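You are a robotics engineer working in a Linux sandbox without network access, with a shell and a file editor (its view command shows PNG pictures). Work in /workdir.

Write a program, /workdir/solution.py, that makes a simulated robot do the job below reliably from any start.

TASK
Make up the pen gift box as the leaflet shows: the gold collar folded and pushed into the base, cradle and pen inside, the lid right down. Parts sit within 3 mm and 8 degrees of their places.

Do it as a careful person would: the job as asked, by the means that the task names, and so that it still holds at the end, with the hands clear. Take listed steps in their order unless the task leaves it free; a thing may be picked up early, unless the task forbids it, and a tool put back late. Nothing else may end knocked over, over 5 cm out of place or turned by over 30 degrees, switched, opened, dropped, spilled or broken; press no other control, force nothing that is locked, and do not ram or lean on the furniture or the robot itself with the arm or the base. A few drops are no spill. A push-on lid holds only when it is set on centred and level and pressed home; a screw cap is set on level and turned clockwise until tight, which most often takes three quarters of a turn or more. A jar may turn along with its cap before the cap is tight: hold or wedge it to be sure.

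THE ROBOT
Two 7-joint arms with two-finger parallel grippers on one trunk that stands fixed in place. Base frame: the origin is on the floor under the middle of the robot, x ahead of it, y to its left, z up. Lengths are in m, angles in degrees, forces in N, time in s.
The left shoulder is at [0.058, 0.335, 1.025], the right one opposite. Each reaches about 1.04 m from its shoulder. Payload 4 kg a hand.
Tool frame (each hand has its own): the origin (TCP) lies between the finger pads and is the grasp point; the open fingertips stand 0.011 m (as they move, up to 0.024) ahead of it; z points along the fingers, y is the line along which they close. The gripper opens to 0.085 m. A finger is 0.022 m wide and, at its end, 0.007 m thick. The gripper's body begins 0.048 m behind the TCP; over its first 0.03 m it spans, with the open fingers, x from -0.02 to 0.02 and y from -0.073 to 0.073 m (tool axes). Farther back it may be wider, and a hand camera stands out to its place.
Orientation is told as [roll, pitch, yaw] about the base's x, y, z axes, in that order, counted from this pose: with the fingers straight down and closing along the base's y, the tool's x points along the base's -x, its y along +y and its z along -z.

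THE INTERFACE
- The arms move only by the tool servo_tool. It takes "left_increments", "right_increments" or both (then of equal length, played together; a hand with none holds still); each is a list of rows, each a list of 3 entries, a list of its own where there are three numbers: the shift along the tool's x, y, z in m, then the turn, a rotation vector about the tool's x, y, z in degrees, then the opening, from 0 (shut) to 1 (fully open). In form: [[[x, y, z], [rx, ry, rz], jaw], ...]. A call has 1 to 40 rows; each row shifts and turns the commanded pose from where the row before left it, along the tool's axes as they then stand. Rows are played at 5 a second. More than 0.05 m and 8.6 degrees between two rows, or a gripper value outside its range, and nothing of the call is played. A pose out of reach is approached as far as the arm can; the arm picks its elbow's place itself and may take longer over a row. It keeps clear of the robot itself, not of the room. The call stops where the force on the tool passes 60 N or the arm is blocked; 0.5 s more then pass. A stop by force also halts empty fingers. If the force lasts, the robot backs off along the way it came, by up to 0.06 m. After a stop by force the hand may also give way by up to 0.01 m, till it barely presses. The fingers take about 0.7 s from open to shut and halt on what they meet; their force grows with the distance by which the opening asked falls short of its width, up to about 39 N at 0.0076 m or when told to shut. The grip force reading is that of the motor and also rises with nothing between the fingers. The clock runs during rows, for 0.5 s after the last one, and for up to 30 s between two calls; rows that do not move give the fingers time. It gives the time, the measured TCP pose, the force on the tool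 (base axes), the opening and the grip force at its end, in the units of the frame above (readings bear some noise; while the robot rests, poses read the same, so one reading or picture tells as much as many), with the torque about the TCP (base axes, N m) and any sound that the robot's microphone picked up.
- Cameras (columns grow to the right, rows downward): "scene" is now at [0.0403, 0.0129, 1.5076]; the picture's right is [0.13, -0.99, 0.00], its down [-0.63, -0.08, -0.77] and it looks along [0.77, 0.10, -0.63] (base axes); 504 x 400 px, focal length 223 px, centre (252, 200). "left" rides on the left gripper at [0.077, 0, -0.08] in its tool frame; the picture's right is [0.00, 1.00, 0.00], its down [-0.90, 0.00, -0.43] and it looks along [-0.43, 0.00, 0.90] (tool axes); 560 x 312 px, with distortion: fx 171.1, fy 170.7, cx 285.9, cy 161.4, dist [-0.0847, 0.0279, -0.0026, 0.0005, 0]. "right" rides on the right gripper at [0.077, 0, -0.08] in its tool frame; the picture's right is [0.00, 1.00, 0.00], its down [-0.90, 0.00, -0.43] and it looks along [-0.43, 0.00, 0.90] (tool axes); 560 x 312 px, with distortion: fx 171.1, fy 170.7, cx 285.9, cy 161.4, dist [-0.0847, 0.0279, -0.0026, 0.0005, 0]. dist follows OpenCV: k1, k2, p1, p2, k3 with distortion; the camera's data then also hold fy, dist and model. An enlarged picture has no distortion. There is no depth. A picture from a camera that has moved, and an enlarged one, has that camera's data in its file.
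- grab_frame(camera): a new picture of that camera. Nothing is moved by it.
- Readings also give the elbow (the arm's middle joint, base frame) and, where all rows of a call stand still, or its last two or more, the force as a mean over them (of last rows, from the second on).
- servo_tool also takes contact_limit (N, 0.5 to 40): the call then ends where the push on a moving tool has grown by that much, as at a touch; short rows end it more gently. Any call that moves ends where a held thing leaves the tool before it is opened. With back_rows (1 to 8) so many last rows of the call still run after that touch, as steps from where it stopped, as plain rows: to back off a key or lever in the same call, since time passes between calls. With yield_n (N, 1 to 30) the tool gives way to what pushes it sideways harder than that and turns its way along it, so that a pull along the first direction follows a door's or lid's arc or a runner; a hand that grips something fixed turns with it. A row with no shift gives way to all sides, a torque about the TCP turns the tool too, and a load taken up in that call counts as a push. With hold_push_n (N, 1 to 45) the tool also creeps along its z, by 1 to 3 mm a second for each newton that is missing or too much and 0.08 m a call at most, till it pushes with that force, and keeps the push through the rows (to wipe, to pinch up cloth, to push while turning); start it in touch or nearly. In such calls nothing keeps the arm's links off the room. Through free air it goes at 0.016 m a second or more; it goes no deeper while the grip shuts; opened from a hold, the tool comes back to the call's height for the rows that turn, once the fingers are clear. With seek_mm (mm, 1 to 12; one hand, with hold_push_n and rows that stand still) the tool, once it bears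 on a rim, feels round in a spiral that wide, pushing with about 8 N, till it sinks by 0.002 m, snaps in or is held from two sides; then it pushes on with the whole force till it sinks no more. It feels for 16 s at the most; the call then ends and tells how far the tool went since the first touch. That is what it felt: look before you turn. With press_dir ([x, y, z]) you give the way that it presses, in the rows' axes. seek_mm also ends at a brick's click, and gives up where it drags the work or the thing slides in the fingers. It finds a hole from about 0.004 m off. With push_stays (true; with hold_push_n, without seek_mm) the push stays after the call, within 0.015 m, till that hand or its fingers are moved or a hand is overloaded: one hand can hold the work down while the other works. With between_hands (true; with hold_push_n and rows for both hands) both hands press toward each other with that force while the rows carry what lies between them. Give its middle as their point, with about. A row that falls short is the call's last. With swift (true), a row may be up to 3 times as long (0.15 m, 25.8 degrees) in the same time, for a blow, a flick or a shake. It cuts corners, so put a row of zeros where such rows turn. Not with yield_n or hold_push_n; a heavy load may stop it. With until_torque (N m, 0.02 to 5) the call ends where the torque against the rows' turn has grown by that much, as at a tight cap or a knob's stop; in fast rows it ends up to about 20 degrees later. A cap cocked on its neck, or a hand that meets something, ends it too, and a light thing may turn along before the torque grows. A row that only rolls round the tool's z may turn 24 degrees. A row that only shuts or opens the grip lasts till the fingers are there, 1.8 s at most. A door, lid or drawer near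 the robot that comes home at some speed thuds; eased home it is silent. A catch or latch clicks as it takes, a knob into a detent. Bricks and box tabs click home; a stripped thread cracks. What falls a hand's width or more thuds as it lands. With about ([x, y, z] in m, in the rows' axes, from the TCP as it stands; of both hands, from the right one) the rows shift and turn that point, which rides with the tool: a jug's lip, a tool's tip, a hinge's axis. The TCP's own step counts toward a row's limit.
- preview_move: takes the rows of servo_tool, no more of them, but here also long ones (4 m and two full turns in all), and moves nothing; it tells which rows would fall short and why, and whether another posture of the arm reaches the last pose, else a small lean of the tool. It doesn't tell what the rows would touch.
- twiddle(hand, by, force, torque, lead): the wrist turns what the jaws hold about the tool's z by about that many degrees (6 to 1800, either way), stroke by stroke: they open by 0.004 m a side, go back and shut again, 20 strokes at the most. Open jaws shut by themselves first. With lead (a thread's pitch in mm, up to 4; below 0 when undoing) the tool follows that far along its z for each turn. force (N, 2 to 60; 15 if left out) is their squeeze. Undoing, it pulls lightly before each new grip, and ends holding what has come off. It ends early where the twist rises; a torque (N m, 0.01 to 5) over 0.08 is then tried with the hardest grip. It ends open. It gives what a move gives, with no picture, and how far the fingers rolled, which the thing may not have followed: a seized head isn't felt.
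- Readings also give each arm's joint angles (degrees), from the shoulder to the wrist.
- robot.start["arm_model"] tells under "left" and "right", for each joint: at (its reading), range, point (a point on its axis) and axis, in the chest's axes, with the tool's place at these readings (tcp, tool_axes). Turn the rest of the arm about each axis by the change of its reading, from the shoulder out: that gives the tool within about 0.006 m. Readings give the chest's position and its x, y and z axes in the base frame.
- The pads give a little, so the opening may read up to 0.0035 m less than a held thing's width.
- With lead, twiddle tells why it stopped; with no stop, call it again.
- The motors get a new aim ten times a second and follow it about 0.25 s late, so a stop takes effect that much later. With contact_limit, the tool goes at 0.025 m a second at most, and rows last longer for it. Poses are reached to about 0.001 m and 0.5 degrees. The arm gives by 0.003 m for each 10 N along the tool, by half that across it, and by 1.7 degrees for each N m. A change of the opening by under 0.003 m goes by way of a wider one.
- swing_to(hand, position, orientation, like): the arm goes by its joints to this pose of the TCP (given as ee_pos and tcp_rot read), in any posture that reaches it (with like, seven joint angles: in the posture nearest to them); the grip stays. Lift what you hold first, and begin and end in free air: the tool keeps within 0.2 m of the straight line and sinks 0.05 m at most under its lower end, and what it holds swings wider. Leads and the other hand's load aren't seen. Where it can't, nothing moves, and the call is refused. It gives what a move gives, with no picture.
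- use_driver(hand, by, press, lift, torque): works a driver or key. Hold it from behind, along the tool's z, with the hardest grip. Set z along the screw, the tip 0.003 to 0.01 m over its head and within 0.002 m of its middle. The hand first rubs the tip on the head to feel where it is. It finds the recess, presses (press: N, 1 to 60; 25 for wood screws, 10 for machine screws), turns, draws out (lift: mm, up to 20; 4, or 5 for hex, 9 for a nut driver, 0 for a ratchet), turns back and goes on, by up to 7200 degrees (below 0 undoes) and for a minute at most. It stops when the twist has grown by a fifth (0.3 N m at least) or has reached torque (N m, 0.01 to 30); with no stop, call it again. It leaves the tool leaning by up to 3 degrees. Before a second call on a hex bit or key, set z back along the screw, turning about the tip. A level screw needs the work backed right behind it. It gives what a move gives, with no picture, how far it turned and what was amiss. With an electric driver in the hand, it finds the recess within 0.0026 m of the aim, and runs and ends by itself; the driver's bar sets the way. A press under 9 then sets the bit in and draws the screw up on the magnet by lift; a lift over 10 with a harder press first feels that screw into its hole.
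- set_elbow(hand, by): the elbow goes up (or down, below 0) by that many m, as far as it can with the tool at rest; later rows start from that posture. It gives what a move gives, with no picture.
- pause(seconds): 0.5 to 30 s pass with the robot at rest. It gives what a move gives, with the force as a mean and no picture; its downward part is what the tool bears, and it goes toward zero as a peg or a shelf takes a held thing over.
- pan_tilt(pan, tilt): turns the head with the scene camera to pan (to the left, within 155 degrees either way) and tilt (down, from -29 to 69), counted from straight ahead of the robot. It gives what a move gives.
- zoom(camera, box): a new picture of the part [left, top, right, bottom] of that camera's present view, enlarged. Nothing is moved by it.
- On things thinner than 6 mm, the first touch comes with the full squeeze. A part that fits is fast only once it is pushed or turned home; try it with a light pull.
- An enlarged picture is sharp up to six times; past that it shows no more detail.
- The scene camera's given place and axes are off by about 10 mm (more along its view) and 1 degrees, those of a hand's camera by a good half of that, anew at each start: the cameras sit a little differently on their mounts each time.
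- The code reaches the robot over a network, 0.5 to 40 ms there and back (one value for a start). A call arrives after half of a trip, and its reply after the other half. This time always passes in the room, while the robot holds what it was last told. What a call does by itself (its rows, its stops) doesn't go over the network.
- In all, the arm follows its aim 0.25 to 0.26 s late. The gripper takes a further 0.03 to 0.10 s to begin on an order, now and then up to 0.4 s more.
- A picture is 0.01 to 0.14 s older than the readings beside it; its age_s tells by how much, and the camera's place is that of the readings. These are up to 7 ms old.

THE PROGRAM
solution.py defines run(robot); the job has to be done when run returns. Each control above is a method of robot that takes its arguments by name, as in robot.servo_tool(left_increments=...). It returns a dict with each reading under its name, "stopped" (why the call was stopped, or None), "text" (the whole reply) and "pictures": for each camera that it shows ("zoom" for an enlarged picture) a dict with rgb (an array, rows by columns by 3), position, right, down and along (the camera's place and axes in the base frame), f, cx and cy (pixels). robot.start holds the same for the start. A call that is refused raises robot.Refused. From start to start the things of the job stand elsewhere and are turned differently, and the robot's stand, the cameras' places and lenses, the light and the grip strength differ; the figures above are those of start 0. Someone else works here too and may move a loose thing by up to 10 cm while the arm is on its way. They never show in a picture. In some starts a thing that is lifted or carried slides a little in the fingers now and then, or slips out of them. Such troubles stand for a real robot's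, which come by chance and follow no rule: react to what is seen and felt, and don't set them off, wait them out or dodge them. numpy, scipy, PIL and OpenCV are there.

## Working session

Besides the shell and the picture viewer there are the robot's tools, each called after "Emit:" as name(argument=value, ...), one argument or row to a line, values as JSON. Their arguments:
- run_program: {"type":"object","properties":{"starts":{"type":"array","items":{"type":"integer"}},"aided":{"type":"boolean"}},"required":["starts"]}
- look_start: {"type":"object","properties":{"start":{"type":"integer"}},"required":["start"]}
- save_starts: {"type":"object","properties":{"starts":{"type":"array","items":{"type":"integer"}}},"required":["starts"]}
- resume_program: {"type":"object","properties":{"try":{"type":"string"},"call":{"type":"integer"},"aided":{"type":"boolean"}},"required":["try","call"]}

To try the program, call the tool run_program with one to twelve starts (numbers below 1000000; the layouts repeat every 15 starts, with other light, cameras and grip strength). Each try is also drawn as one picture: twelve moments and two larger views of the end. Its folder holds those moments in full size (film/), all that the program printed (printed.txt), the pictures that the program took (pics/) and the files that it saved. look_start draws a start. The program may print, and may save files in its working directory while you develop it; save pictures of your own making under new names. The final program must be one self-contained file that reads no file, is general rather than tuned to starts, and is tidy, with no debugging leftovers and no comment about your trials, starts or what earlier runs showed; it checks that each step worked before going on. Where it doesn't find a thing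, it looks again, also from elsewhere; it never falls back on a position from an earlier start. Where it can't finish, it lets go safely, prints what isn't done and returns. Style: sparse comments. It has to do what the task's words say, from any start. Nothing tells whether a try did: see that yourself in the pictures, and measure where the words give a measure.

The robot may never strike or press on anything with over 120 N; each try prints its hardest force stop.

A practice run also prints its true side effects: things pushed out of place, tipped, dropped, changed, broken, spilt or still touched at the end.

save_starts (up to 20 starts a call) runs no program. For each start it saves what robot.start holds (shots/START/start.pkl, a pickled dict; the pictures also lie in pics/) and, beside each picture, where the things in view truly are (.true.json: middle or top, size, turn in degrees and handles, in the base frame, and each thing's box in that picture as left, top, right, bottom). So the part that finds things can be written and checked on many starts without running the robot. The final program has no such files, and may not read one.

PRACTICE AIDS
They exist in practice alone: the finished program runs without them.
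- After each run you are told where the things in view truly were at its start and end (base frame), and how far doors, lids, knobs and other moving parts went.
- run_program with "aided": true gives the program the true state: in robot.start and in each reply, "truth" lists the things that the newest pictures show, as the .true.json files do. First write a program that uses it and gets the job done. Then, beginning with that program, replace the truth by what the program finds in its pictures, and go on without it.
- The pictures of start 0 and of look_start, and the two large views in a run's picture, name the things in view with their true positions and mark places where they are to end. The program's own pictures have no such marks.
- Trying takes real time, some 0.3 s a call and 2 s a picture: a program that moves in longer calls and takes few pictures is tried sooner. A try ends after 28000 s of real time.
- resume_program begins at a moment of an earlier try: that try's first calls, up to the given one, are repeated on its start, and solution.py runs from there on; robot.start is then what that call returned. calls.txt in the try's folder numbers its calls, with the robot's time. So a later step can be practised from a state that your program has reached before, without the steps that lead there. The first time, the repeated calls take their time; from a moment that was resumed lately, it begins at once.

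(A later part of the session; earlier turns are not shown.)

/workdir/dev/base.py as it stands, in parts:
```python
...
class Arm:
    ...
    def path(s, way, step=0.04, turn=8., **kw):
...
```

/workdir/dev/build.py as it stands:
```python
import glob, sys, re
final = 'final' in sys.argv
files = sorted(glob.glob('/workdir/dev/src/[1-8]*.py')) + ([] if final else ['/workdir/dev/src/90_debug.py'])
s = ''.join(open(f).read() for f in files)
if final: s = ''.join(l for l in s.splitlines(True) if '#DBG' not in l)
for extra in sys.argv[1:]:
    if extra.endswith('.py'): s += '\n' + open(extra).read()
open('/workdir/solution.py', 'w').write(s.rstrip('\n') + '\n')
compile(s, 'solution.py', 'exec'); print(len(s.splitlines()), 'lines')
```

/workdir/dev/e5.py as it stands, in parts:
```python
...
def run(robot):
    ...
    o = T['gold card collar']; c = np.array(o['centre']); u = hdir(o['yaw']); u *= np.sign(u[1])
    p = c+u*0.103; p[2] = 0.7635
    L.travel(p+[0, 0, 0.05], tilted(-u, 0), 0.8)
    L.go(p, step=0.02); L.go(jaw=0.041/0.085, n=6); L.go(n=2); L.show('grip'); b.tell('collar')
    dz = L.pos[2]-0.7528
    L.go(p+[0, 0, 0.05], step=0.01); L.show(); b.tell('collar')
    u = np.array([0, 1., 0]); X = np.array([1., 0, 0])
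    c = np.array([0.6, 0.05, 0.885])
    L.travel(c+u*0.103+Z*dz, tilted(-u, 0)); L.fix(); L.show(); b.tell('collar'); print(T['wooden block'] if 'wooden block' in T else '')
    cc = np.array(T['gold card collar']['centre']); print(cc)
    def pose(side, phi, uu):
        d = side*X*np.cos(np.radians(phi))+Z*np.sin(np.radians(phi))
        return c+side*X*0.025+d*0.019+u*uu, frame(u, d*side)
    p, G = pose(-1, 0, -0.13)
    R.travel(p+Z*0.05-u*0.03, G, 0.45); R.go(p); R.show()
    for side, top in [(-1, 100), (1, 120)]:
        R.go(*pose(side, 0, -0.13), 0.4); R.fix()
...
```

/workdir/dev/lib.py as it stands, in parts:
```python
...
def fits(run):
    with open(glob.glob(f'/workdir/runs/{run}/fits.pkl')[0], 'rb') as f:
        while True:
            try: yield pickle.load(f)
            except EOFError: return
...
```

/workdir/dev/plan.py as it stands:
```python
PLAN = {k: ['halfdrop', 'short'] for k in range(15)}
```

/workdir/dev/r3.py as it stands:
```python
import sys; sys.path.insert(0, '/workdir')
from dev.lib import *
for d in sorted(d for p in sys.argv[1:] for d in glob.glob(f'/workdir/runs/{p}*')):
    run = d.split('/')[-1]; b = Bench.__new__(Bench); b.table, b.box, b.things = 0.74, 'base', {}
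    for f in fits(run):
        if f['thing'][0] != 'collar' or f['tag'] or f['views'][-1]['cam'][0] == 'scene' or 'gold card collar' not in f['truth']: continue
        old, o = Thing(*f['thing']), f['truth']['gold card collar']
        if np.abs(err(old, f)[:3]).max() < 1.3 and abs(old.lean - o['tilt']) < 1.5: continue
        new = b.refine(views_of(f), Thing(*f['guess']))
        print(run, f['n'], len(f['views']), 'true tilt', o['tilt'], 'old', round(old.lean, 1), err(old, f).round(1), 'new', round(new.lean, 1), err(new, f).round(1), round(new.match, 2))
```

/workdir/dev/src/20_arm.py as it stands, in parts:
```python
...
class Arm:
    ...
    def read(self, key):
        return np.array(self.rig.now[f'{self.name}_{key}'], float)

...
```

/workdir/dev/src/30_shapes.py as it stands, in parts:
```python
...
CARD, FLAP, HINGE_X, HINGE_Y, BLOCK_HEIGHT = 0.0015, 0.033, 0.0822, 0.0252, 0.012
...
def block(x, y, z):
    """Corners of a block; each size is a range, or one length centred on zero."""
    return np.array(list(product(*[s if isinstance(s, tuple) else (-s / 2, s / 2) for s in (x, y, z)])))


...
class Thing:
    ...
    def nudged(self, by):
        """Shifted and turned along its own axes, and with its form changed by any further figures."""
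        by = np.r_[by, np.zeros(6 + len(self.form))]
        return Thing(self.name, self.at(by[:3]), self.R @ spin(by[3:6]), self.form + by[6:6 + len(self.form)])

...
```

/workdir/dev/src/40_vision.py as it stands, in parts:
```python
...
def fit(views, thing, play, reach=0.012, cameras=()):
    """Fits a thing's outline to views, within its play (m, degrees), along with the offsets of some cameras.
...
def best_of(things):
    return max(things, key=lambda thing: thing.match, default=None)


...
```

View /tmp/t.png

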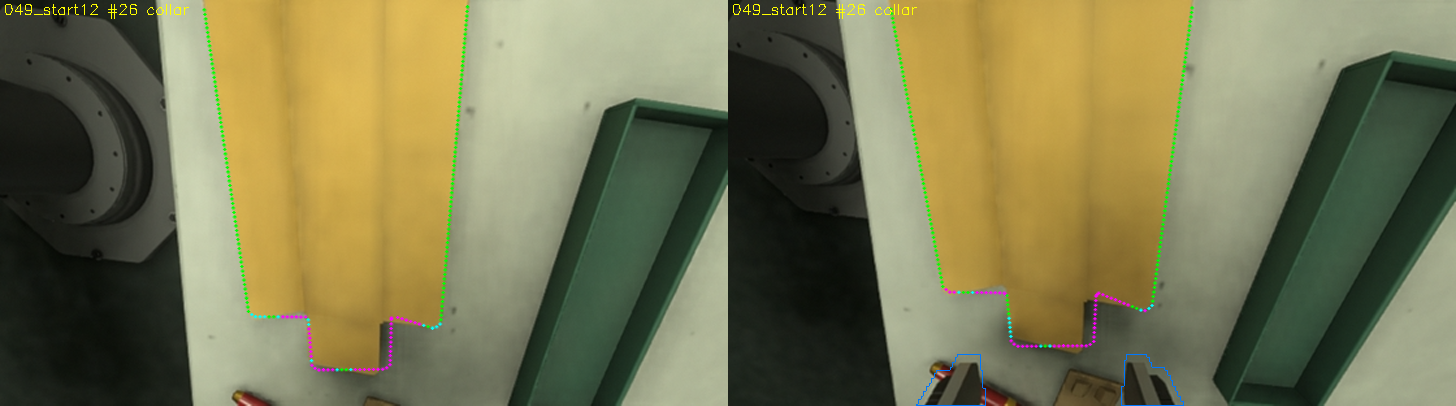

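```bash
cd /workdir; cat > /tmp/e.py <<'E'
import sys; sys.path.insert(0,'/workdir')
from dev.ed import F
with F('50') as f:
    f.sub("            tilts = [(0, 0), (0, -12), (0, 12)] +", "            loose = best_of(fit(views, start", '''            starts = [level.nudged([0, 0, height + self.table - level.p[2], 0, pitch]) for height in heights for pitch in (0, -12, 12)]
            if name == 'collar':
                starts += [starts[0].nudged([0, 0, 0, 0, 0, turn]).nudged([0, 0, 0, tilt]) for turn in (0, 180) for tilt in (-18, 18)]
''')
with F('30') as f:
    f.rep("block(0.14, 0.04, (0, BLOCK_HEIGHT))", "block(0.13, 0.04, (0, BLOCK_HEIGHT))")
    f.rep("['wood'], 0.14, 0.04, BLOCK_HEIGHT", "['wood'], 0.13, 0.04, BLOCK_HEIGHT")
E
python3 /tmp/e.py; time OMP_NUM_THREADS=1 python3 dev/r3.py 049 | awk '{print $1,$2,$3,$6,"|", $0}' | sed 's/|.* new/| new/'; grep -h -o "'wooden block'[^}]*" -r runs/048_start4*/log.txt | head -1; python3 - <<'E'
import sys; sys.path.insert(0, '/workdir')
from dev.lib import *
for d in sorted(glob.glob('/workdir/runs/04[89]*')):
    T = list(fits(d.split('/')[-1])); c = T[0]['truth']['gold card collar']
    b = next((f['truth']['wooden block'] for f in T if 'wooden block' in f['truth']), None); e = T[-1]['truth'].get('wooden block')
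    print(d.split('/')[-1], b and (b['size'], np.subtract(b['centre'], c['centre']).round(3).tolist(), b['yaw'] - c['yaw'], np.subtract(e['centre'], b['centre']).round(3).tolist()))
E
```

```text
049_start0 12 1 0 | new 0.1 [ 1.4 -1.3 -0.2  0.2] 0.92
049_start0 25 1 0 | new 0.9 [0.5 0.1 0.8 0.2] 0.98
049_start0 35 1 5 | new 2.1 [ 0.5 -0.2  1.7 -0.3] 0.9
049_start1 10 1 0 | new 0.5 [0.5 0.4 1.6 0.1] 1.0
049_start1 21 1 2 | new 1.4 [-0.6 -0.2  1.3 -0.3] 0.97
049_start1 22 2 2 | new 1.8 [-0.6 -0.1  1.4 -0.4] 0.95
049_start12 25 1 23 | new 23.1 [ 0.3 -0.  -0.9  0.2] 1.0
049_start12 26 2 23 | new 23.3 [ 0.3  0.  -0.8  0.2] 1.0
049_start12 31 1 22 | new 22.6 [ 0.5 -0.3 -0.  -0.5] 1.0
049_start12 32 2 22 | new 22.1 [ 0.5 -0.5 -0.4 -0.5] 1.0
049_start12 37 1 18 | new 17.1 [-0.2 -0.2  0.2 -0.1] 1.0
049_start12 38 1 18 | new 18.3 [-0.3 -0.1  0.1 -0.1] 1.0
049_start12 39 1 18 | new 14.8 [ 0.8 -0.9 -3.  -0.2] 0.95
049_start12 40 2 18 | new 16.1 [ 0.5 -0.2 -1.4 -0.2] 1.0
049_start12 44 1 0 | new 0.2 [-0.3  0.7 -1.9  0.2] 1.0
049_start2 23 1 9 | new 8.7 [ 0.4 -0.3  1.1  0.4] 1.0
049_start2 24 1 9 | new 9.8 [ 0.5 -0.4  0.6  0.4] 0.99
049_start2 25 1 9 | new 7.3 [ 0.9 -0.7 -0.3  0.3] 0.99
049_start2 26 2 9 | new 8.1 [ 0.9 -0.5 -0.1  0.3] 1.0
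049_start2 30 1 9 | new 8.3 [ 0.3  0.1  1.7 -0. ] 1.0
049_start2 31 1 9 | new 9.2 [ 0.4 -0.   1.3 -0. ] 1.0
049_start4 11 1 0 | new 0.0 [ 1.7 -3.2 -0.5  2.2] 0.37
049_start4 25 1 0 | new 0.3 [-0.8 -0.3  0.3  0.2] 0.97
049_start43 25 1 19 | new 22.2 [ 0.6  0.7  3.4 -0.5] 1.0
049_start43 26 1 19 | new 23.6 [ 0.5  0.7  3.2 -0.5] 1.0
049_start43 27 1 19 | new 22.2 [ 0.  -0.   3.7 -0.4] 0.99
049_start43 28 2 19 | new 22.4 [-0.2 -0.3  3.8 -0.4] 1.0
049_start43 32 1 0 | new 3.6 [ 1.4 -0.5  2.7 -0.4] 0.99
049_start43 33 2 0 | new 1.4 [ 1.5 -0.8  2.7 -0.4] 0.97
049_start5 26 1 15 | new 16.0 [ 0.2 -0.2 -0.1  0.1] 1.0
049_start7 27 1 4 | new 4.4 [ 0.3 -0.7  0.9 -0. ] 0.99
049_start9 24 1 12 | new 12.9 [-0.7 -0.7  0.4  0.7] 1.0
049_start9 25 1 12 | new 11.9 [-0.7 -0.6  0.6  0.7] 1.0
049_start9 26 1 12 | new 9.6 [ 0.3 -0.2 -2.7  1.1] 1.0
049_start9 27 2 12 | new 8.8 [-0.2 -0.6 -1.2  1. ] 1.0
048_start42 ([0.13, 0.04, 0.012], [0.0, 0.0, -0.007], 0.0, [0.0, 0.0, 0.0])
048_start43 ([0.13, 0.04, 0.012], [0.0, 0.0, -0.007], 0.0, [0.0, 0.0, 0.0])
048_start44 ([0.13, 0.04, 0.012], [0.0, 0.0, -0.007], 0.0, [0.0, 0.0, 0.0])
048_start45 ([0.13, 0.04, 0.012], [0.0, 0.0, -0.007], 0.0, [0.0, 0.0, 0.0])
048_start46 ([0.13, 0.04, 0.012], [0.0, 0.0, -0.007], 0.0, [0.0, 0.0, 0.0])
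048_start47 ([0.13, 0.04, 0.012], [0.0, 0.0, -0.007], 0.0, [0.0, 0.0, 0.0])
048_start48 ([0.13, 0.04, 0.012], [0.0, 0.0, -0.007], 0.0, [0.0, 0.0, 0.0])
048_start49 ([0.13, 0.04, 0.012], [0.0, 0.0, -0.007], 0.0, [0.0, 0.0, 0.0])
048_start50 ([0.13, 0.04, 0.012], [0.0, 0.0, -0.007], 0.0, [-0.001, 0.005, 0.0])
048_start51 ([0.13, 0.04, 0.012], [0.0, 0.0, -0.007], 0.0, [0.0, 0.0, 0.0])
048_start52 ([0.13, 0.04, 0.012], [0.0, 0.0, -0.007], 0.0, [0.0, 0.0, 0.0])
048_start53 ([0.13, 0.04, 0.012], [0.0, 0.0, -0.007], 0.0, [0.0, 0.0, 0.0])
049_start0 ([0.13, 0.04, 0.012], [0.0, 0.0, -0.007], 0.0, [-0.024, -0.001, 0.0])
049_start1 ([0.13, 0.04, 0.012], [0.0, 0.0, -0.007], 0.0, [0.0, 0.0, 0.0])
049_start12 ([0.13, 0.04, 0.012], [0.0, 0.0, -0.007], 0.0, [0.002, 0.001, 0.0])
049_start14 ([0.13, 0.04, 0.012], [0.0, 0.0, -0.007], 0.0, [0.0, 0.0, 0.0])
049_start2 ([0.13, 0.04, 0.012], [0.0, 0.0, -0.007], 0.0, [0.001, 0.001, 0.0])
049_start4 ([0.13, 0.04, 0.012], [0.0, 0.0, -0.007], 0.0, [0.0, 0.0, 0.0])
049_start43 ([0.13, 0.04, 0.012], [0.0, 0.0, -0.007], 0.0, [0.001, 0.0, 0.0])
049_start5 ([0.13, 0.04, 0.012], [0.0, 0.001, -0.007], 0.0, [0.001, 0.0, 0.0])
049_start7 ([0.13, 0.04, 0.012], [0.0, 0.0, -0.007], 0.0, [0.002, 0.0, 0.0])
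049_start9 ([0.13, 0.04, 0.012], [0.0, 0.0, -0.007], 0.0, [0.0, 0.0, 0.0])
real	0m44.467s
user	0m41.054s
sys	0m3.396s
```

```bash
cd /workdir; python3 - <<'E'
import glob, re, numpy as np, collections
seen = collections.OrderedDict()
for d in sorted(glob.glob('runs/*')):
    try: L = open(d+'/log.txt').read().split('\n')
    except OSError: continue
    for l in L:
        m = re.match(r'\[(\d+) (\d+)s\] MOVED (.*?) \[(.*?)\] (\S+) -> \[(.*?)\] (\S+) tilt (\S+) hand (\S+) (.*)', l)
        if m:
            a, b = np.array(eval(m[4])), np.array(eval(m[6]))
            if np.linalg.norm(a-b) > 0.03 and abs(a[2]-b[2]) < 0.004 and float(m[9]) > 0.08: seen.setdefault(int(d.split('start')[1]), []).append((d[5:8], m[2], m[3].split()[-1], round(np.linalg.norm(a-b)*1e3), m[10].split('>')[-3:]))
for k in sorted(seen): print(k, seen[k][-1], len(seen[k]))
E
echo "PLAN = {k: ['stationdrop', 'short'] for k in range(15)}" > dev/plan.py; python3 dev/build.py dev/faults.py dev/plan.py
```

```text
3 ('025', '336', 'lid', 602, ['shift', 'put_down', 'travel']) 1
22 ('030', '118', 'base', 56, ['take_blank', 'take_blank', 'travel']) 1
29 ('029', '126', 'pen', 34, ['sight', 'picture', 'rest']) 2
1901 lines
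```

Emit:
run_program(
  starts=[0,2,3,5,8,9,10,11,12,13],
  aided=true,
)

```text
start 0: the program ran to its end; ended at 321 s after 218 calls; force stops 0; side effects: none; picture: runs/050_start0/film.png
truly, at the start (base frame, m): pen box base middle [0.802, 0.118, 0.752], turned 177.0 degrees; gold card collar middle [0.627, 0.102, 0.753], turned -102.0 degrees; velvet pen cradle middle [0.744, 0.383, 0.751], turned 143.0 degrees; lacquer pen middle [0.565, -0.086, 0.746], turned 129.0 degrees; pen box lid middle [0.849, -0.25, 0.75], turned 36.0 degrees; gold card collar front wall middle [0.586, 0.111, 0.753], turned to -0.0 degrees (shut 90.0, open 0.0); gold card collar left wall middle [0.648, 0.198, 0.753], turned to -0.0 degrees (shut 90.0, open 0.0); gold card collar back wall middle [0.668, 0.093, 0.753], turned to -0.0 degrees (shut 90.0, open 0.0); gold card collar right wall middle [0.605, 0.006, 0.753], turned to -0.0 degrees (shut 90.0, open 0.0); pen rest middle [0.65, -0.2, 0.745], turned -90.0 degrees
truly, at the end (base frame, m): pen box base middle [0.582, -0.285, 0.752], turned 104.0 degrees; gold card collar middle [0.582, -0.285, 0.744], turned -76.0 degrees; velvet pen cradle middle [0.744, 0.383, 0.751], turned 143.0 degrees; lacquer pen middle [0.571, -0.084, 0.746], turned 133.0 degrees; pen box lid middle [0.849, -0.25, 0.75], turned 36.0 degrees; gold card collar right wall middle [0.603, -0.366, 0.76], turned to 86.8 degrees (shut 90.0, open 0.0); gold card collar front wall middle [0.557, -0.291, 0.76], turned to 88.7 degrees (shut 90.0, open 0.0); gold card collar back wall middle [0.607, -0.279, 0.76], turned to 87.2 degrees (shut 90.0, open 0.0); gold card collar left wall middle [0.562, -0.205, 0.76], turned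 to 89.8 degrees (shut 90.0, open 0.0); pen rest middle [0.65, -0.2, 0.745], turned -90.0 degrees
truly, parts that move: gold card collar front wall turns from 90 (shut) to 0 (open) degrees: -0 at the start, -0 to 88.7 on the way, 88.7 at the end; gold card collar left wall turns from 90 (shut) to 0 (open) degrees: -0 at the start, -4.5 to 89.8 on the way, 89.8 at the end; gold card collar back wall turns from 90 (shut) to 0 (open) degrees: -0 at the start, -0 to 87.2 on the way, 87.2 at the end; gold card collar right wall turns from 90 (shut) to 0 (open) degrees: -0 at the start, -5 to 96.3 on the way, 86.8 at the end
collar: the held thing left the tool
The gift box is made up.

start 2: the program ran to its end; ended at 328 s after 228 calls; force stops 0; side effects: none; picture: runs/050_start2/film.png
truly, at the start (base frame, m): pen box base middle [0.856, 0.149, 0.752], turned 171.0 degrees; gold card collar middle [0.664, 0.11, 0.753], turned -88.0 degrees; velvet pen cradle middle [0.762, 0.315, 0.751], turned -126.0 degrees; lacquer pen middle [0.657, -0.12, 0.746], turned -118.0 degrees; pen box lid middle [0.848, -0.008, 0.75], turned 45.0 degrees; gold card collar left wall middle [0.661, 0.209, 0.753], turned to -0.0 degrees (shut 90.0, open 0.0); gold card collar front wall middle [0.623, 0.109, 0.753], turned to -0.0 degrees (shut 90.0, open 0.0); gold card collar back wall middle [0.706, 0.112, 0.753], turned to -0.0 degrees (shut 90.0, open 0.0); gold card collar right wall middle [0.668, 0.012, 0.753], turned to -0.0 degrees (shut 90.0, open 0.0); pen rest middle [0.7, -0.15, 0.745], turned -90.0 degrees
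truly, at the end (base frame, m): pen box base middle [0.618, -0.3, 0.752], turned 90.0 degrees; gold card collar middle [0.617, -0.301, 0.744], turned -90.0 degrees; velvet pen cradle middle [0.762, 0.315, 0.751], turned -126.0 degrees; lacquer pen middle [0.657, -0.12, 0.746], turned -118.0 degrees; pen box lid middle [0.848, -0.008, 0.75], turned 45.0 degrees; gold card collar right wall middle [0.618, -0.383, 0.76], turned to 89.6 degrees (shut 90.0, open 0.0); gold card collar front wall middle [0.592, -0.301, 0.76], turned to 89.7 degrees (shut 90.0, open 0.0); gold card collar back wall middle [0.644, -0.301, 0.76], turned to 86.2 degrees (shut 90.0, open 0.0); gold card collar left wall middle [0.617, -0.218, 0.76], turned to 87.1 degrees (shut 90.0, open 0.0)
truly, parts that move: gold card collar left wall turns from 90 (shut) to 0 (open) degrees: -0 at the start, -4.6 to 87.1 on the way, 87.1 at the end; gold card collar front wall turns from 90 (shut) to 0 (open) degrees: -0 at the start, -1.5 to 89.9 on the way, 89.7 at the end; gold card collar back wall turns from 90 (shut) to 0 (open) degrees: -0 at the start, -0 to 86.2 on the way, 86.2 at the end; gold card collar right wall turns from 90 (shut) to 0 (open) degrees: -0 at the start, -3.7 to 96.4 on the way, 89.6 at the end
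collar: stopped in row 6 (left hand): the held thing left the tool; the commanded pose is now the measured one
collar: the held thing left the tool
The gift box is made up.

start 3: the program ran to its end; ended at 385 s after 264 calls; force stops 0; side effects: none; picture: runs/050_start3/film.png
truly, at the start (base frame, m): pen box base middle [0.832, 0.013, 0.752], turned 120.0 degrees; gold card collar middle [0.684, -0.04, 0.753], turned -106.0 degrees; velvet pen cradle middle [0.768, 0.297, 0.751], turned 122.0 degrees; lacquer pen middle [0.568, -0.2, 0.751], turned -85.0 degrees; pen box lid middle [0.787, -0.297, 0.75], turned 130.0 degrees; pen rest middle [0.568, -0.2, 0.745], turned -85.0 degrees; gold card collar right wall middle [0.656, -0.135, 0.753], turned to -0.0 degrees (shut 90.0, open 0.0); gold card collar front wall middle [0.644, -0.028, 0.753], turned to -0.0 degrees (shut 90.0, open 0.0); gold card collar left wall middle [0.711, 0.055, 0.753], turned to -0.0 degrees (shut 90.0, open 0.0); gold card collar back wall middle [0.724, -0.052, 0.753], turned to -0.0 degrees (shut 90.0, open 0.0)
truly, at the end (base frame, m): pen box base middle [0.583, 0.062, 0.752], turned 74.0 degrees; gold card collar middle [0.583, 0.062, 0.744], turned -106.0 degrees; velvet pen cradle middle [0.768, 0.297, 0.751], turned 122.0 degrees; lacquer pen middle [0.568, -0.2, 0.751], turned -85.0 degrees; pen box lid middle [0.787, -0.297, 0.75], turned 130.0 degrees; pen rest middle [0.568, -0.2, 0.745], turned -85.0 degrees
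truly, parts that move: gold card collar right wall turns from 90 (shut) to 0 (open) degrees: -0 at the start, -5 to 95.1 on the way, 89.6 at the end; gold card collar front wall turns from 90 (shut) to 0 (open) degrees: -0 at the start, -0 to 87.6 on the way, 87.6 at the end; gold card collar left wall turns from 90 (shut) to 0 (open) degrees: -0 at the start, -4.5 to 87 on the way, 87 at the end; gold card collar back wall turns from 90 (shut) to 0 (open) degrees: -0 at the start, -0.7 to 89.2 on the way, 88.3 at the end
collar: the held thing left the tool
collar: the base has been moved
The gift box is made up.

start 5: the program ran to its end; ended at 317 s after 228 calls; force stops 0; side effects: none; picture: runs/050_start5/film.png
truly, at the start (base frame, m): pen box base middle [0.812, 0.073, 0.752], turned -173.0 degrees; gold card collar middle [0.641, 0.072, 0.753], turned -89.0 degrees; velvet pen cradle middle [0.723, 0.323, 0.751], turned -127.0 degrees; lacquer pen middle [0.542, -0.189, 0.746], turned 88.0 degrees; pen box lid middle [0.835, -0.244, 0.75], turned 94.0 degrees; gold card collar left wall middle [0.64, 0.171, 0.753], turned to -0.0 degrees (shut 90.0, open 0.0); gold card collar front wall middle [0.599, 0.072, 0.753], turned to -0.0 degrees (shut 90.0, open 0.0); pen rest middle [0.618, -0.127, 0.745], turned -78.0 degrees; gold card collar back wall middle [0.683, 0.073, 0.753], turned to -0.0 degrees (shut 90.0, open 0.0); gold card collar right wall middle [0.642, -0.026, 0.753], turned to -0.0 degrees (shut 90.0, open 0.0)
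truly, at the end (base frame, m): pen box base middle [0.584, 0.27, 0.752], turned 75.0 degrees; gold card collar middle [0.584, 0.271, 0.744], turned -105.0 degrees; velvet pen cradle middle [0.723, 0.323, 0.751], turned -127.0 degrees; lacquer pen middle [0.542, -0.189, 0.746], turned 88.0 degrees; pen box lid middle [0.835, -0.244, 0.75], turned 94.0 degrees; gold card collar left wall middle [0.605, 0.35, 0.76], turned to 89.8 degrees (shut 90.0, open 0.0); gold card collar front wall middle [0.559, 0.277, 0.76], turned to 88.7 degrees (shut 90.0, open 0.0); gold card collar back wall middle [0.609, 0.264, 0.76], turned to 87.3 degrees (shut 90.0, open 0.0); gold card collar right wall middle [0.563, 0.19, 0.76], turned to 86.9 degrees (shut 90.0, open 0.0)
truly, parts that move: gold card collar left wall turns from 90 (shut) to 0 (open) degrees: -0 at the start, -4.8 to 89.8 on the way, 89.8 at the end; gold card collar front wall turns from 90 (shut) to 0 (open) degrees: -0 at the start, -0 to 88.7 on the way, 88.7 at the end; gold card collar back wall turns from 90 (shut) to 0 (open) degrees: -0 at the start, -0.2 to 87.4 on the way, 87.3 at the end; gold card collar right wall turns from 90 (shut) to 0 (open) degrees: -0 at the start, -4.7 to 97 on the way, 86.9 at the end
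collar: the held thing left the tool
The gift box is made up.

start 8: the program ran to its end; ended at 308 s after 212 calls; force stops 0; side effects: none; picture: runs/050_start8/film.png
truly, at the start (base frame, m): pen box base middle [0.752, -0.098, 0.752], turned -95.0 degrees; gold card collar middle [0.636, -0.107, 0.753], turned -99.0 degrees; velvet pen cradle middle [0.67, 0.209, 0.751], turned -86.0 degrees; lacquer pen middle [0.71, -0.32, 0.746], turned 76.0 degrees; pen box lid middle [0.821, -0.39, 0.75], turned 94.0 degrees; gold card collar left wall middle [0.651, -0.009, 0.753], turned to -0.0 degrees (shut 90.0, open 0.0); pen rest middle [0.65, -0.3, 0.745], turned -90.0 degrees; gold card collar front wall middle [0.595, -0.101, 0.753], turned to -0.0 degrees (shut 90.0, open 0.0); gold card collar right wall middle [0.621, -0.205, 0.753], turned to -0.0 degrees (shut 90.0, open 0.0); gold card collar back wall middle [0.677, -0.113, 0.753], turned to -0.0 degrees (shut 90.0, open 0.0)
truly, at the end (base frame, m): pen box base middle [0.582, 0.105, 0.752], turned -90.0 degrees; gold card collar middle [0.582, 0.106, 0.744], turned 90.0 degrees; velvet pen cradle middle [0.67, 0.209, 0.751], turned -86.0 degrees; lacquer pen middle [0.71, -0.32, 0.746], turned 76.0 degrees; pen box lid middle [0.821, -0.39, 0.75], turned 94.0 degrees; pen rest middle [0.65, -0.3, 0.745], turned -90.0 degrees; gold card collar right wall middle [0.581, 0.188, 0.76], turned to 90.1 degrees (shut 90.0, open 0.0)
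truly, parts that move: gold card collar left wall turns from 90 (shut) to 0 (open) degrees: -0 at the start, -3.5 to 94.4 on the way, 86.5 at the end; gold card collar front wall turns from 90 (shut) to 0 (open) degrees: -0 at the start, -1.3 to 86.3 on the way, 86.3 at the end; gold card collar right wall turns from 90 (shut) to 0 (open) degrees: -0 at the start, -5.2 to 90.2 on the way, 90.1 at the end; gold card collar back wall turns from 90 (shut) to 0 (open) degrees: -0 at the start, -0 to 89.7 on the way, 89.6 at the end
collar: the held thing left the tool
The gift box is made up.

start 9: the program ran to its end; ended at 326 s after 223 calls; force stops 0; side effects: none; picture: runs/050_start9/film.png
truly, at the start (base frame, m): pen box base middle [0.82, -0.001, 0.752], turned 59.0 degrees; gold card collar middle [0.665, 0.096, 0.753], turned -103.0 degrees; velvet pen cradle middle [0.786, 0.313, 0.751], turned 30.0 degrees; lacquer pen middle [0.609, -0.125, 0.75], turned -170.0 degrees; pen box lid middle [0.781, -0.239, 0.75], turned 72.0 degrees; pen rest middle [0.635, -0.108, 0.745], turned -91.0 degrees; gold card collar front wall middle [0.624, 0.106, 0.753], turned to -0.0 degrees (shut 90.0, open 0.0); gold card collar left wall middle [0.688, 0.192, 0.753], turned to -0.0 degrees (shut 90.0, open 0.0); gold card collar right wall middle [0.642, 0.0, 0.753], turned to -0.0 degrees (shut 90.0, open 0.0); gold card collar back wall middle [0.706, 0.086, 0.753], turned to -0.0 degrees (shut 90.0, open 0.0)
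truly, at the end (base frame, m): pen box base middle [0.584, 0.24, 0.752], turned 75.0 degrees; gold card collar middle [0.583, 0.24, 0.744], turned -105.0 degrees; velvet pen cradle middle [0.786, 0.313, 0.751], turned 30.0 degrees; lacquer pen middle [0.61, -0.13, 0.75], turned -170.0 degrees; pen box lid middle [0.781, -0.239, 0.75], turned 72.0 degrees; gold card collar left wall middle [0.605, 0.32, 0.76], turned to 86.9 degrees (shut 90.0, open 0.0); gold card collar front wall middle [0.558, 0.246, 0.76], turned to 89.4 degrees (shut 90.0, open 0.0); gold card collar back wall middle [0.608, 0.233, 0.76], turned to 86.5 degrees (shut 90.0, open 0.0); gold card collar right wall middle [0.561, 0.16, 0.76], turned to 89.8 degrees (shut 90.0, open 0.0)
truly, parts that move: gold card collar front wall turns from 90 (shut) to 0 (open) degrees: -0 at the start, -0 to 89.7 on the way, 89.4 at the end; gold card collar left wall turns from 90 (shut) to 0 (open) degrees: -0 at the start, -3.7 to 95.9 on the way, 86.9 at the end; gold card collar right wall turns from 90 (shut) to 0 (open) degrees: -0 at the start, -5.2 to 89.8 on the way, 89.8 at the end; gold card collar back wall turns from 90 (shut) to 0 (open) degrees: -0 at the start, -0 to 86.5 on the way, 86.5 at the end
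collar: the held thing left the tool
The gift box is made up.

start 10: the program ran to its end; ended at 318 s after 228 calls; force stops 0; side effects: none; picture: runs/050_start10/film.png
truly, at the start (base frame, m): pen box base middle [0.839, 0.035, 0.752], turned 93.0 degrees; gold card collar middle [0.667, 0.004, 0.753], turned -80.0 degrees; velvet pen cradle middle [0.628, 0.212, 0.751], turned 38.0 degrees; lacquer pen middle [0.608, -0.293, 0.746], turned -47.0 degrees; pen box lid middle [0.788, -0.258, 0.75], turned 150.0 degrees; gold card collar left wall middle [0.65, 0.101, 0.753], turned to -0.0 degrees (shut 90.0, open 0.0); pen rest middle [0.65, -0.2, 0.745], turned -90.0 degrees; gold card collar front wall middle [0.626, -0.004, 0.753], turned to -0.0 degrees (shut 90.0, open 0.0); gold card collar right wall middle [0.685, -0.093, 0.753], turned to -0.0 degrees (shut 90.0, open 0.0); gold card collar back wall middle [0.708, 0.011, 0.753], turned to -0.0 degrees (shut 90.0, open 0.0)
truly, at the end (base frame, m): pen box base middle [0.573, -0.137, 0.752], turned 91.0 degrees; gold card collar middle [0.573, -0.137, 0.744], turned -89.0 degrees; velvet pen cradle middle [0.628, 0.212, 0.751], turned 38.0 degrees; lacquer pen middle [0.608, -0.293, 0.746], turned -47.0 degrees; pen box lid middle [0.788, -0.258, 0.75], turned 150.0 degrees; gold card collar right wall middle [0.574, -0.22, 0.76], turned to 89.9 degrees (shut 90.0, open 0.0); pen rest middle [0.65, -0.2, 0.745], turned -90.0 degrees; gold card collar front wall middle [0.547, -0.138, 0.76], turned to 89.4 degrees (shut 90.0, open 0.0)
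truly, parts that move: gold card collar left wall turns from 90 (shut) to 0 (open) degrees: -0 at the start, -3.8 to 95.5 on the way, 86.7 at the end; gold card collar front wall turns from 90 (shut) to 0 (open) degrees: -0 at the start, -0 to 89.4 on the way, 89.4 at the end; gold card collar right wall turns from 90 (shut) to 0 (open) degrees: -0 at the start, -4.2 to 90.8 on the way, 89.9 at the end; gold card collar back wall turns from 90 (shut) to 0 (open) degrees: -0 at the start, -0 to 86.5 on the way, 86.5 at the end
collar: the held thing left the tool
The gift box is made up.

start 11: the program ran to its end; ended at 307 s after 222 calls; force stops 0; side effects: none; picture: runs/050_start11/film.png
truly, at the start (base frame, m): pen box base middle [0.81, 0.165, 0.752], turned 12.0 degrees; gold card collar middle [0.626, 0.116, 0.753], turned -110.0 degrees; velvet pen cradle middle [0.741, 0.269, 0.751], turned -179.0 degrees; lacquer pen middle [0.623, -0.018, 0.746], turned 10.0 degrees; pen box lid middle [0.759, -0.014, 0.75], turned 76.0 degrees; pen rest middle [0.65, -0.15, 0.745], turned -90.0 degrees; gold card collar right wall middle [0.593, 0.023, 0.753], turned to -0.0 degrees (shut 90.0, open 0.0); gold card collar left wall middle [0.659, 0.209, 0.753], turned to -0.0 degrees (shut 90.0, open 0.0); gold card collar front wall middle [0.587, 0.13, 0.753], turned to -0.0 degrees (shut 90.0, open 0.0); gold card collar back wall middle [0.665, 0.102, 0.753], turned to -0.0 degrees (shut 90.0, open 0.0)
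truly, at the end (base frame, m): pen box base middle [0.574, -0.225, 0.752], turned -90.0 degrees; gold card collar middle [0.574, -0.225, 0.744], turned -90.0 degrees; velvet pen cradle middle [0.741, 0.269, 0.751], turned -179.0 degrees; lacquer pen middle [0.623, -0.02, 0.746], turned 10.0 degrees; pen box lid middle [0.759, -0.014, 0.75], turned 76.0 degrees; gold card collar right wall middle [0.574, -0.308, 0.76], turned to 88.4 degrees (shut 90.0, open 0.0); gold card collar front wall middle [0.548, -0.225, 0.76], turned to 89.6 degrees (shut 90.0, open 0.0); gold card collar back wall middle [0.6, -0.225, 0.76], turned to 86.3 degrees (shut 90.0, open 0.0); gold card collar left wall middle [0.574, -0.143, 0.76], turned to 88.2 degrees (shut 90.0, open 0.0)
truly, parts that move: gold card collar right wall turns from 90 (shut) to 0 (open) degrees: -0 at the start, -4 to 97.2 on the way, 88.4 at the end; gold card collar left wall turns from 90 (shut) to 0 (open) degrees: -0 at the start, -4.5 to 88.2 on the way, 88.2 at the end; gold card collar front wall turns from 90 (shut) to 0 (open) degrees: -0 at the start, -0 to 89.6 on the way, 89.6 at the end; gold card collar back wall turns from 90 (shut) to 0 (open) degrees: -0 at the start, -0.4 to 86.4 on the way, 86.3 at the end
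collar: the held thing left the tool
The gift box is made up.

start 12: the program ran to its end; ended at 306 s after 208 calls; force stops 0; side effects: none; picture: runs/050_start12/film.png
truly, at the start (base frame, m): pen box base middle [0.816, -0.023, 0.752], turned 159.0 degrees; gold card collar middle [0.604, 0.068, 0.753], turned -83.0 degrees; velvet pen cradle middle [0.82, 0.154, 0.751], turned -38.0 degrees; lacquer pen middle [0.592, -0.17, 0.749], turned 154.0 degrees; pen box lid middle [0.758, -0.244, 0.75], turned -67.0 degrees; gold card collar left wall middle [0.592, 0.166, 0.753], turned to -0.0 degrees (shut 90.0, open 0.0); gold card collar front wall middle [0.563, 0.063, 0.753], turned to -0.0 degrees (shut 90.0, open 0.0); gold card collar back wall middle [0.646, 0.073, 0.753], turned to -0.0 degrees (shut 90.0, open 0.0); gold card collar right wall middle [0.616, -0.03, 0.753], turned to -0.0 degrees (shut 90.0, open 0.0); pen rest middle [0.629, -0.181, 0.745], turned -102.0 degrees
truly, at the end (base frame, m): pen box base middle [0.746, -0.046, 0.752], turned 90.0 degrees; gold card collar middle [0.745, -0.046, 0.744], turned -90.0 degrees; velvet pen cradle middle [0.82, 0.154, 0.751], turned -38.0 degrees; lacquer pen middle [0.592, -0.17, 0.75], turned 154.0 degrees; pen box lid middle [0.758, -0.244, 0.75], turned -67.0 degrees; pen rest middle [0.629, -0.181, 0.745], turned -102.0 degrees
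truly, parts that move: gold card collar left wall turns from 90 (shut) to 0 (open) degrees: -0 at the start, -4.5 to 89.4 on the way, 89.4 at the end; gold card collar front wall turns from 90 (shut) to 0 (open) degrees: -0 at the start, -0 to 89.8 on the way, 89.7 at the end; gold card collar back wall turns from 90 (shut) to 0 (open) degrees: -0 at the start, -0.4 to 86.2 on the way, 86.2 at the end; gold card collar right wall turns from 90 (shut) to 0 (open) degrees: -0 at the start, -4.6 to 95.6 on the way, 87.2 at the end
collar: the held thing left the tool
The gift box is made up.

start 13: the program ran to its end; ended at 309 s after 219 calls; force stops 0; side effects: none; picture: runs/050_start13/film.png
truly, at the start (base frame, m): pen box base middle [0.833, 0.131, 0.752], turned -118.0 degrees; gold card collar middle [0.613, 0.1, 0.753], turned -70.0 degrees; velvet pen cradle middle [0.68, 0.367, 0.751], turned 81.0 degrees; lacquer pen middle [0.578, -0.132, 0.746], turned -141.0 degrees; pen box lid middle [0.784, -0.208, 0.75], turned -95.0 degrees; gold card collar left wall middle [0.579, 0.192, 0.753], turned to -0.0 degrees (shut 90.0, open 0.0); pen rest middle [0.65, -0.15, 0.745], turned -90.0 degrees; gold card collar front wall middle [0.574, 0.085, 0.753], turned to -0.0 degrees (shut 90.0, open 0.0); gold card collar back wall middle [0.652, 0.114, 0.753], turned to -0.0 degrees (shut 90.0, open 0.0); gold card collar right wall middle [0.648, 0.007, 0.753], turned to -0.0 degrees (shut 90.0, open 0.0)
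truly, at the end (base frame, m): pen box base middle [0.575, -0.285, 0.752], turned -75.0 degrees; gold card collar middle [0.575, -0.285, 0.744], turned -75.0 degrees; velvet pen cradle middle [0.68, 0.367, 0.751], turned 81.0 degrees; lacquer pen middle [0.575, -0.138, 0.746], turned -135.0 degrees; pen box lid middle [0.784, -0.208, 0.75], turned -95.0 degrees; gold card collar right wall middle [0.596, -0.365, 0.76], turned to 88.9 degrees (shut 90.0, open 0.0); gold card collar front wall middle [0.55, -0.292, 0.76], turned to 89.6 degrees (shut 90.0, open 0.0); gold card collar back wall middle [0.6, -0.278, 0.76], turned to 86.3 degrees (shut 90.0, open 0.0); gold card collar left wall middle [0.553, -0.205, 0.76], turned to 87.7 degrees (shut 90.0, open 0.0)
truly, parts that move: gold card collar left wall turns from 90 (shut) to 0 (open) degrees: -0 at the start, -4.4 to 87.9 on the way, 87.7 at the end; gold card collar front wall turns from 90 (shut) to 0 (open) degrees: -0 at the start, -0 to 89.7 on the way, 89.6 at the end; gold card collar back wall turns from 90 (shut) to 0 (open) degrees: -0 at the start, -0.5 to 86.3 on the way, 86.3 at the end; gold card collar right wall turns from 90 (shut) to 0 (open) degrees: -0 at the start, -4.1 to 97.4 on the way, 88.9 at the end
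collar: the held thing left the tool
The gift box is made up.
```

```bash
cd /workdir; grep -n "stands\|SETBACK\|MOVED\|aim\|FAULT" runs/050_start3/log.txt | cut -c1-220; grep -h "edge grip" runs/050*/log.txt | awk '$9>1.5 || $8=="True"' | cut -c1-150;  grep -h -A1 "edge grip.* True" runs/050*/log.txt | grep grasp; grep -h stands runs/050*/log.txt | awk '{print $4, $NF}' | sort -n | head -8 | tr '\n' ';'
```

```text
4:[40 67s] aim 0.9737 [ 3.51  0.58 -2.26 -0.24  0.48 -0.33]
25:[73 110s] aim 0.8876 [-0.06  0.04 -0.27  0.06 -0.53  0.05]
30:[90 134s] MOVED pen box base [0.593, 0.059, 0.752] 75.0 -> [0.585, 0.061, 0.752] 74.0 tilt 0 hand 0.21 _run_code>collar_step>fold_collar>travel
32:[91 137s] FAULT stationdrop
35:[93 140s] SETBACK the held thing left the tool at work:1749 > collar_step:1612 > fold_collar:1578 > present:1879 > drop:1859
41:[100 151s] stands 0.8571 [-5.24  9.83  0.  ] -0.472 green 0.53819776
56:[170 257s] stands 0.9733 [-5.46 11.33  0.  ] -0.6507 green 0.8515935
57:[170 257s] SETBACK the base has been moved at work:1749 > collar_step:1612 > set_tray:1867 > set_tray:1564
62:[182 279s] stands 1.0 [-5.66 10.05 -0.  ] -0.4557 green 0.80507886
65:[189 289s] aim 1.0 [ 0.05  0.06 -0.33 -0.11  0.6  -0.01]
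70:[218 330s] stands 0.9726 [ 0.3  -0.65  0.  ] -0.1449 green 0.9340899
72:[223 334s] stands 0.9859 [ 0.27 -0.51  0.  ] -0.1626 green 0.86522543
80:[261 374s] aim 0.982 [ 0.   -0.01 -0.32 -0.01 -0.   -0.08]
[104 160s] edge grip -1.0584 None left False 6.3225 [  0.    0.  -57.3]
[124 187s] edge grip -1.0781 None right False 6.8645 [  0.    0.  -57.3]
[106 162s] edge grip -1.0285 None right False 7.4264 [  0.    0.  -57.3]
[109 165s] edge grip -0.0512 None right False 8.1926 [ -0.29   8.16 -56.71]
[101 158s] edge grip 0.6442 None right False 5.3037 [ -5.29  -0.33 -57.05]
[108 169s] edge grip -1.0629 None left False 7.5614 [  0.    0.  -57.3]
0.4808 0.9488672;0.7478 0.9314843;0.7615 0.95463336;0.8523 0.898645;0.8571 0.53819776;0.8816 0.8781964;0.9062 0.90409476;0.907 0.8255744;
```

```bash
cd /workdir; sed -n 14,31p runs/050_start3/log.txt | cut -c1-200; sed -n 60,92p runs/050_start3/joints.txt | awk '$1>=62 && $1<=90' | cut -c1-190; sed -n 60,66p runs/050_start3/log.txt | cut -c1-200
```

```text
[42 69s] #9 rest  scene [1015.4  503.4  740.2] tilt [0. 0.]  m [0.52] err [447.4 703.4   0.2] yaw -6.3
[42 69s] spot base [592.    60.   740.16] 75.0 score 0.0224
[45 79s] #10 base  left [832.6  12.6 740.2] tilt [-0. -0.]  m [1.] err [ 0.6 -0.4  0.2] yaw -0.7
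[46 79s] #11 collar  left [684.4 -39.3 751.7] tilt [-0.  0.] [ 0.1 -0.2  0.  -0. ] m [0.98] err [ 0.4  0.7 -0.6] yaw -0.7 walls {'r': 0, 'f': 0, 'l': 0, 'b': 0}
[49 81s] #12 base  left [832.3  12.7 740.2] tilt [ 0. -0.]  m [1. 1.] err [ 0.3 -0.3  0.2] yaw -0.6
[49 81s] grip base 2.4483 gap 0.072 tilt 35.0 at [ 7.34 -0.   26.71] None
[53 88s] grasp left base width 0.058 force 36.6 [-0.5 -0.7  0.7] [0.81 0.72 0.24]
[56 90s] #13 base held left [833.1  11.  799.3] tilt [ 0. -0.]  m [0.99] err [0.1 0.  0.3] yaw 0.3 t0
[59 94s] #14 base held left [593.8  60.6 802.3] tilt [-0.   0.1]  m [0.96] err [-0.2 -0.4 -0.7] yaw -0.2 t0
[69 107s] #15 base  left [593.2  58.9 740.1] tilt [-0. -0.]  m [1.] err [ 0.2 -0.1  0.1] yaw -0.3
[72 110s] #16 base  left [593.2  59.  740. ] tilt [0. 0.]  m [1.   0.99] err [0.2 0.  0. ] yaw -0.3
[73 110s] aim 0.8876 [-0.06  0.04 -0.27  0.06 -0.53  0.05]
[78 120s] #17 collar  right [684.4 -40.3 752.4] tilt [-0.1  0. ] [-0.1 -0.4  0.   0.1] m [1.] err [ 0.4 -0.3  0.1] yaw -0.6 walls {'r': 0, 'f': 0, 'l': 0, 'b': 0}
[81 122s] #18 collar  right [684.4 -40.5 752.5] tilt [-0.1 -0.1] [-0.2 -0.9  0.   0.2] m [1.   0.98] err [ 0.4 -0.5  0.2] yaw -0.6 walls {'r': 0, 'f': 0, 'l': 0, 'b': 0}
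[81 122s] edge grip -1.1849 None right False 0.1511 [  0.    0.  -57.3]
[88 131s] grasp right collar width 0.0474 force 31.7 [ 0.1 -0.5 -0.5] [ 0.19  1.16 -0.65]
[90 134s] MOVED pen box base [0.593, 0.059, 0.752] 75.0 -> [0.585, 0.061, 0.752] 74.0 tilt 0 hand 0.21 _run_code>collar_step>fold_collar>travel
[90 134s] SLIDE gold card collar [99.2  0.5 41.5] -> [97.3  0.1 47.1] tilt 21 z 0.848 w 0.0473 _run_code>collar_step>fold_collar>travel
83 take_blank>grasp>settle>move             L [-30  18  -7  93   2  68  22] [ 447.  500. 1002.] R [ 11  58 -15  62  15  61  47] [ 656. -138.  787.]
84 take_blank>grasp>settle>move             L [-30  18  -7  93   2  68  22] [ 447.  500. 1002.] R [ 11  59 -15  62  15  62  47] [ 656. -140.  786.]
85 take_blank>grasp>settle>move             L [-30  18  -7  93   2  68  22] [ 447.  500. 1002.] R [ 11  58 -15  63  15  61  47] [ 655. -138.  787.]
86 take_blank>take_blank>grasp>lower        L [-30  18  -7  93   2  68  22] [ 447.  500. 1002.] R [ 11  60 -15  63  15  58  47] [ 655. -138.  764.]
87 take_blank>take_blank>grasp>move         L [-30  18  -7  93   2  68  22] [ 447.  500. 1002.] R [ 11  60 -15  63  15  58  47] [ 655. -138.  765.]
88 take_blank>take_blank>grasp>move         L [-30  18  -7  93   2  68  22] [ 447.  500. 1002.] R [ 11  60 -15  63  15  58  47] [ 655. -138.  765.]
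89 fold_collar>take_blank>take_blank>move   L [-30  18  -7  93   2  68  22] [ 447.  500. 1002.] R [ 11  56 -16  61  14  64  48] [ 656. -138.  814.]
90 _run_code>collar_step>fold_collar>travel L [-30  18  -7  93   2  68  22] [ 447.  500. 1002.] R [ 13  47 -21  67  16  69  57] [ 602. -100.  895.]
[182 279s] #30 pen  scene [ 571.3 -200.   740. ] tilt [0. 0.] [0.] m [0.4] err [ 3.3 -0.  -5. ] yaw 0.3
[182 279s] #31 rest  scene [ 568.6 -190.1  740.2] tilt [0. 0.]  m [0.45] err [0.6 9.9 0.2] yaw 0.3
[182 279s] stands 1.0 [-5.66 10.05 -0.  ] -0.4557 green 0.80507886
[185 286s] #32 base  left [585.1  61.  740.2] tilt [ 0. -0.]  m [0.99] err [0.1 0.  0.2] yaw 0.2
[188 289s] #33 base  left [585.   60.9 740.1] tilt [-0.  0.]  m [0.99 1.  ] err [ 0.  -0.1  0.1] yaw 0.2
[189 289s] aim 1.0 [ 0.05  0.06 -0.33 -0.11  0.6  -0.01]
[193 294s] #34 collar  left [602.6 285.  739.7] tilt [-0.   0.1] [52.3 52.3 53.5 54. ] m [0.99] err [ 0.6 -0.  -0.5] yaw 0.0 walls {'r': 55, 'f': 53, 'l': 56, 'b': 53}
```

```bash
cd /workdir; python3 - <<'E'
import glob, re, numpy as np
np.set_printoptions(precision=2, suppress=True, linewidth=200)
A = []
for d in sorted(glob.glob('runs/049*') + glob.glob('runs/050*')):
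    L = [l for l in open(d+'/log.txt') if ' aim ' in l][1:]
    for l in L: A.append([float(x) for x in re.findall(r'-?\d+\.\d*', l[l.index('aim'):])])
A = np.array(A); print(len(A), 'std', A.std(0), 'max', np.abs(A).max(0)); print(A[np.abs(A[:, 4:]).max(1) > 0.17])
E
```

```text
43 std [0.11 0.04 0.04 0.16 0.08 0.16 0.33] max [1.   0.08 0.08 0.33 0.22 0.6  1.  ]
[[ 1.   -0.02  0.04  0.   -0.12 -0.21 -0.22]
 [ 1.    0.01 -0.06  0.24  0.16 -0.33 -0.81]
 [ 0.96  0.05 -0.01  0.2   0.1   0.28  0.89]
 [ 0.97  0.02 -0.05  0.12  0.01  0.08  0.24]
 [ 1.    0.01  0.   -0.14  0.02  0.   -0.25]
 [ 1.   -0.01  0.01 -0.12 -0.05  0.03 -0.25]
 [ 1.    0.04  0.03 -0.19 -0.11  0.03  0.27]
 [ 0.74  0.    0.04 -0.15 -0.21 -0.17  1.  ]
 [ 0.63  0.   -0.02 -0.01  0.22 -0.05 -0.95]
 [ 1.   -0.04 -0.03  0.24  0.07  0.15  0.3 ]
 [ 1.   -0.02  0.05 -0.01 -0.22 -0.23 -0.32]
 [ 1.   -0.08  0.05 -0.28  0.01 -0.02  0.26]
 [ 0.82 -0.03 -0.02 -0.24 -0.01 -0.02 -0.19]
 [ 0.82 -0.01 -0.01 -0.14 -0.06  0.   -0.35]
 [ 0.98 -0.04  0.07 -0.14 -0.03 -0.11  0.21]
 [ 1.   -0.05  0.03 -0.28 -0.01  0.06 -0.29]
 [ 0.88 -0.02  0.01 -0.2  -0.06  0.02 -0.18]
 [ 0.89 -0.06  0.04 -0.27  0.06 -0.53  0.05]
 [ 1.    0.05  0.06 -0.33 -0.11  0.6  -0.01]
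 [ 1.    0.04  0.03 -0.19 -0.09  0.04  0.21]
 [ 1.   -0.04 -0.03  0.25  0.04  0.16  0.35]]
```

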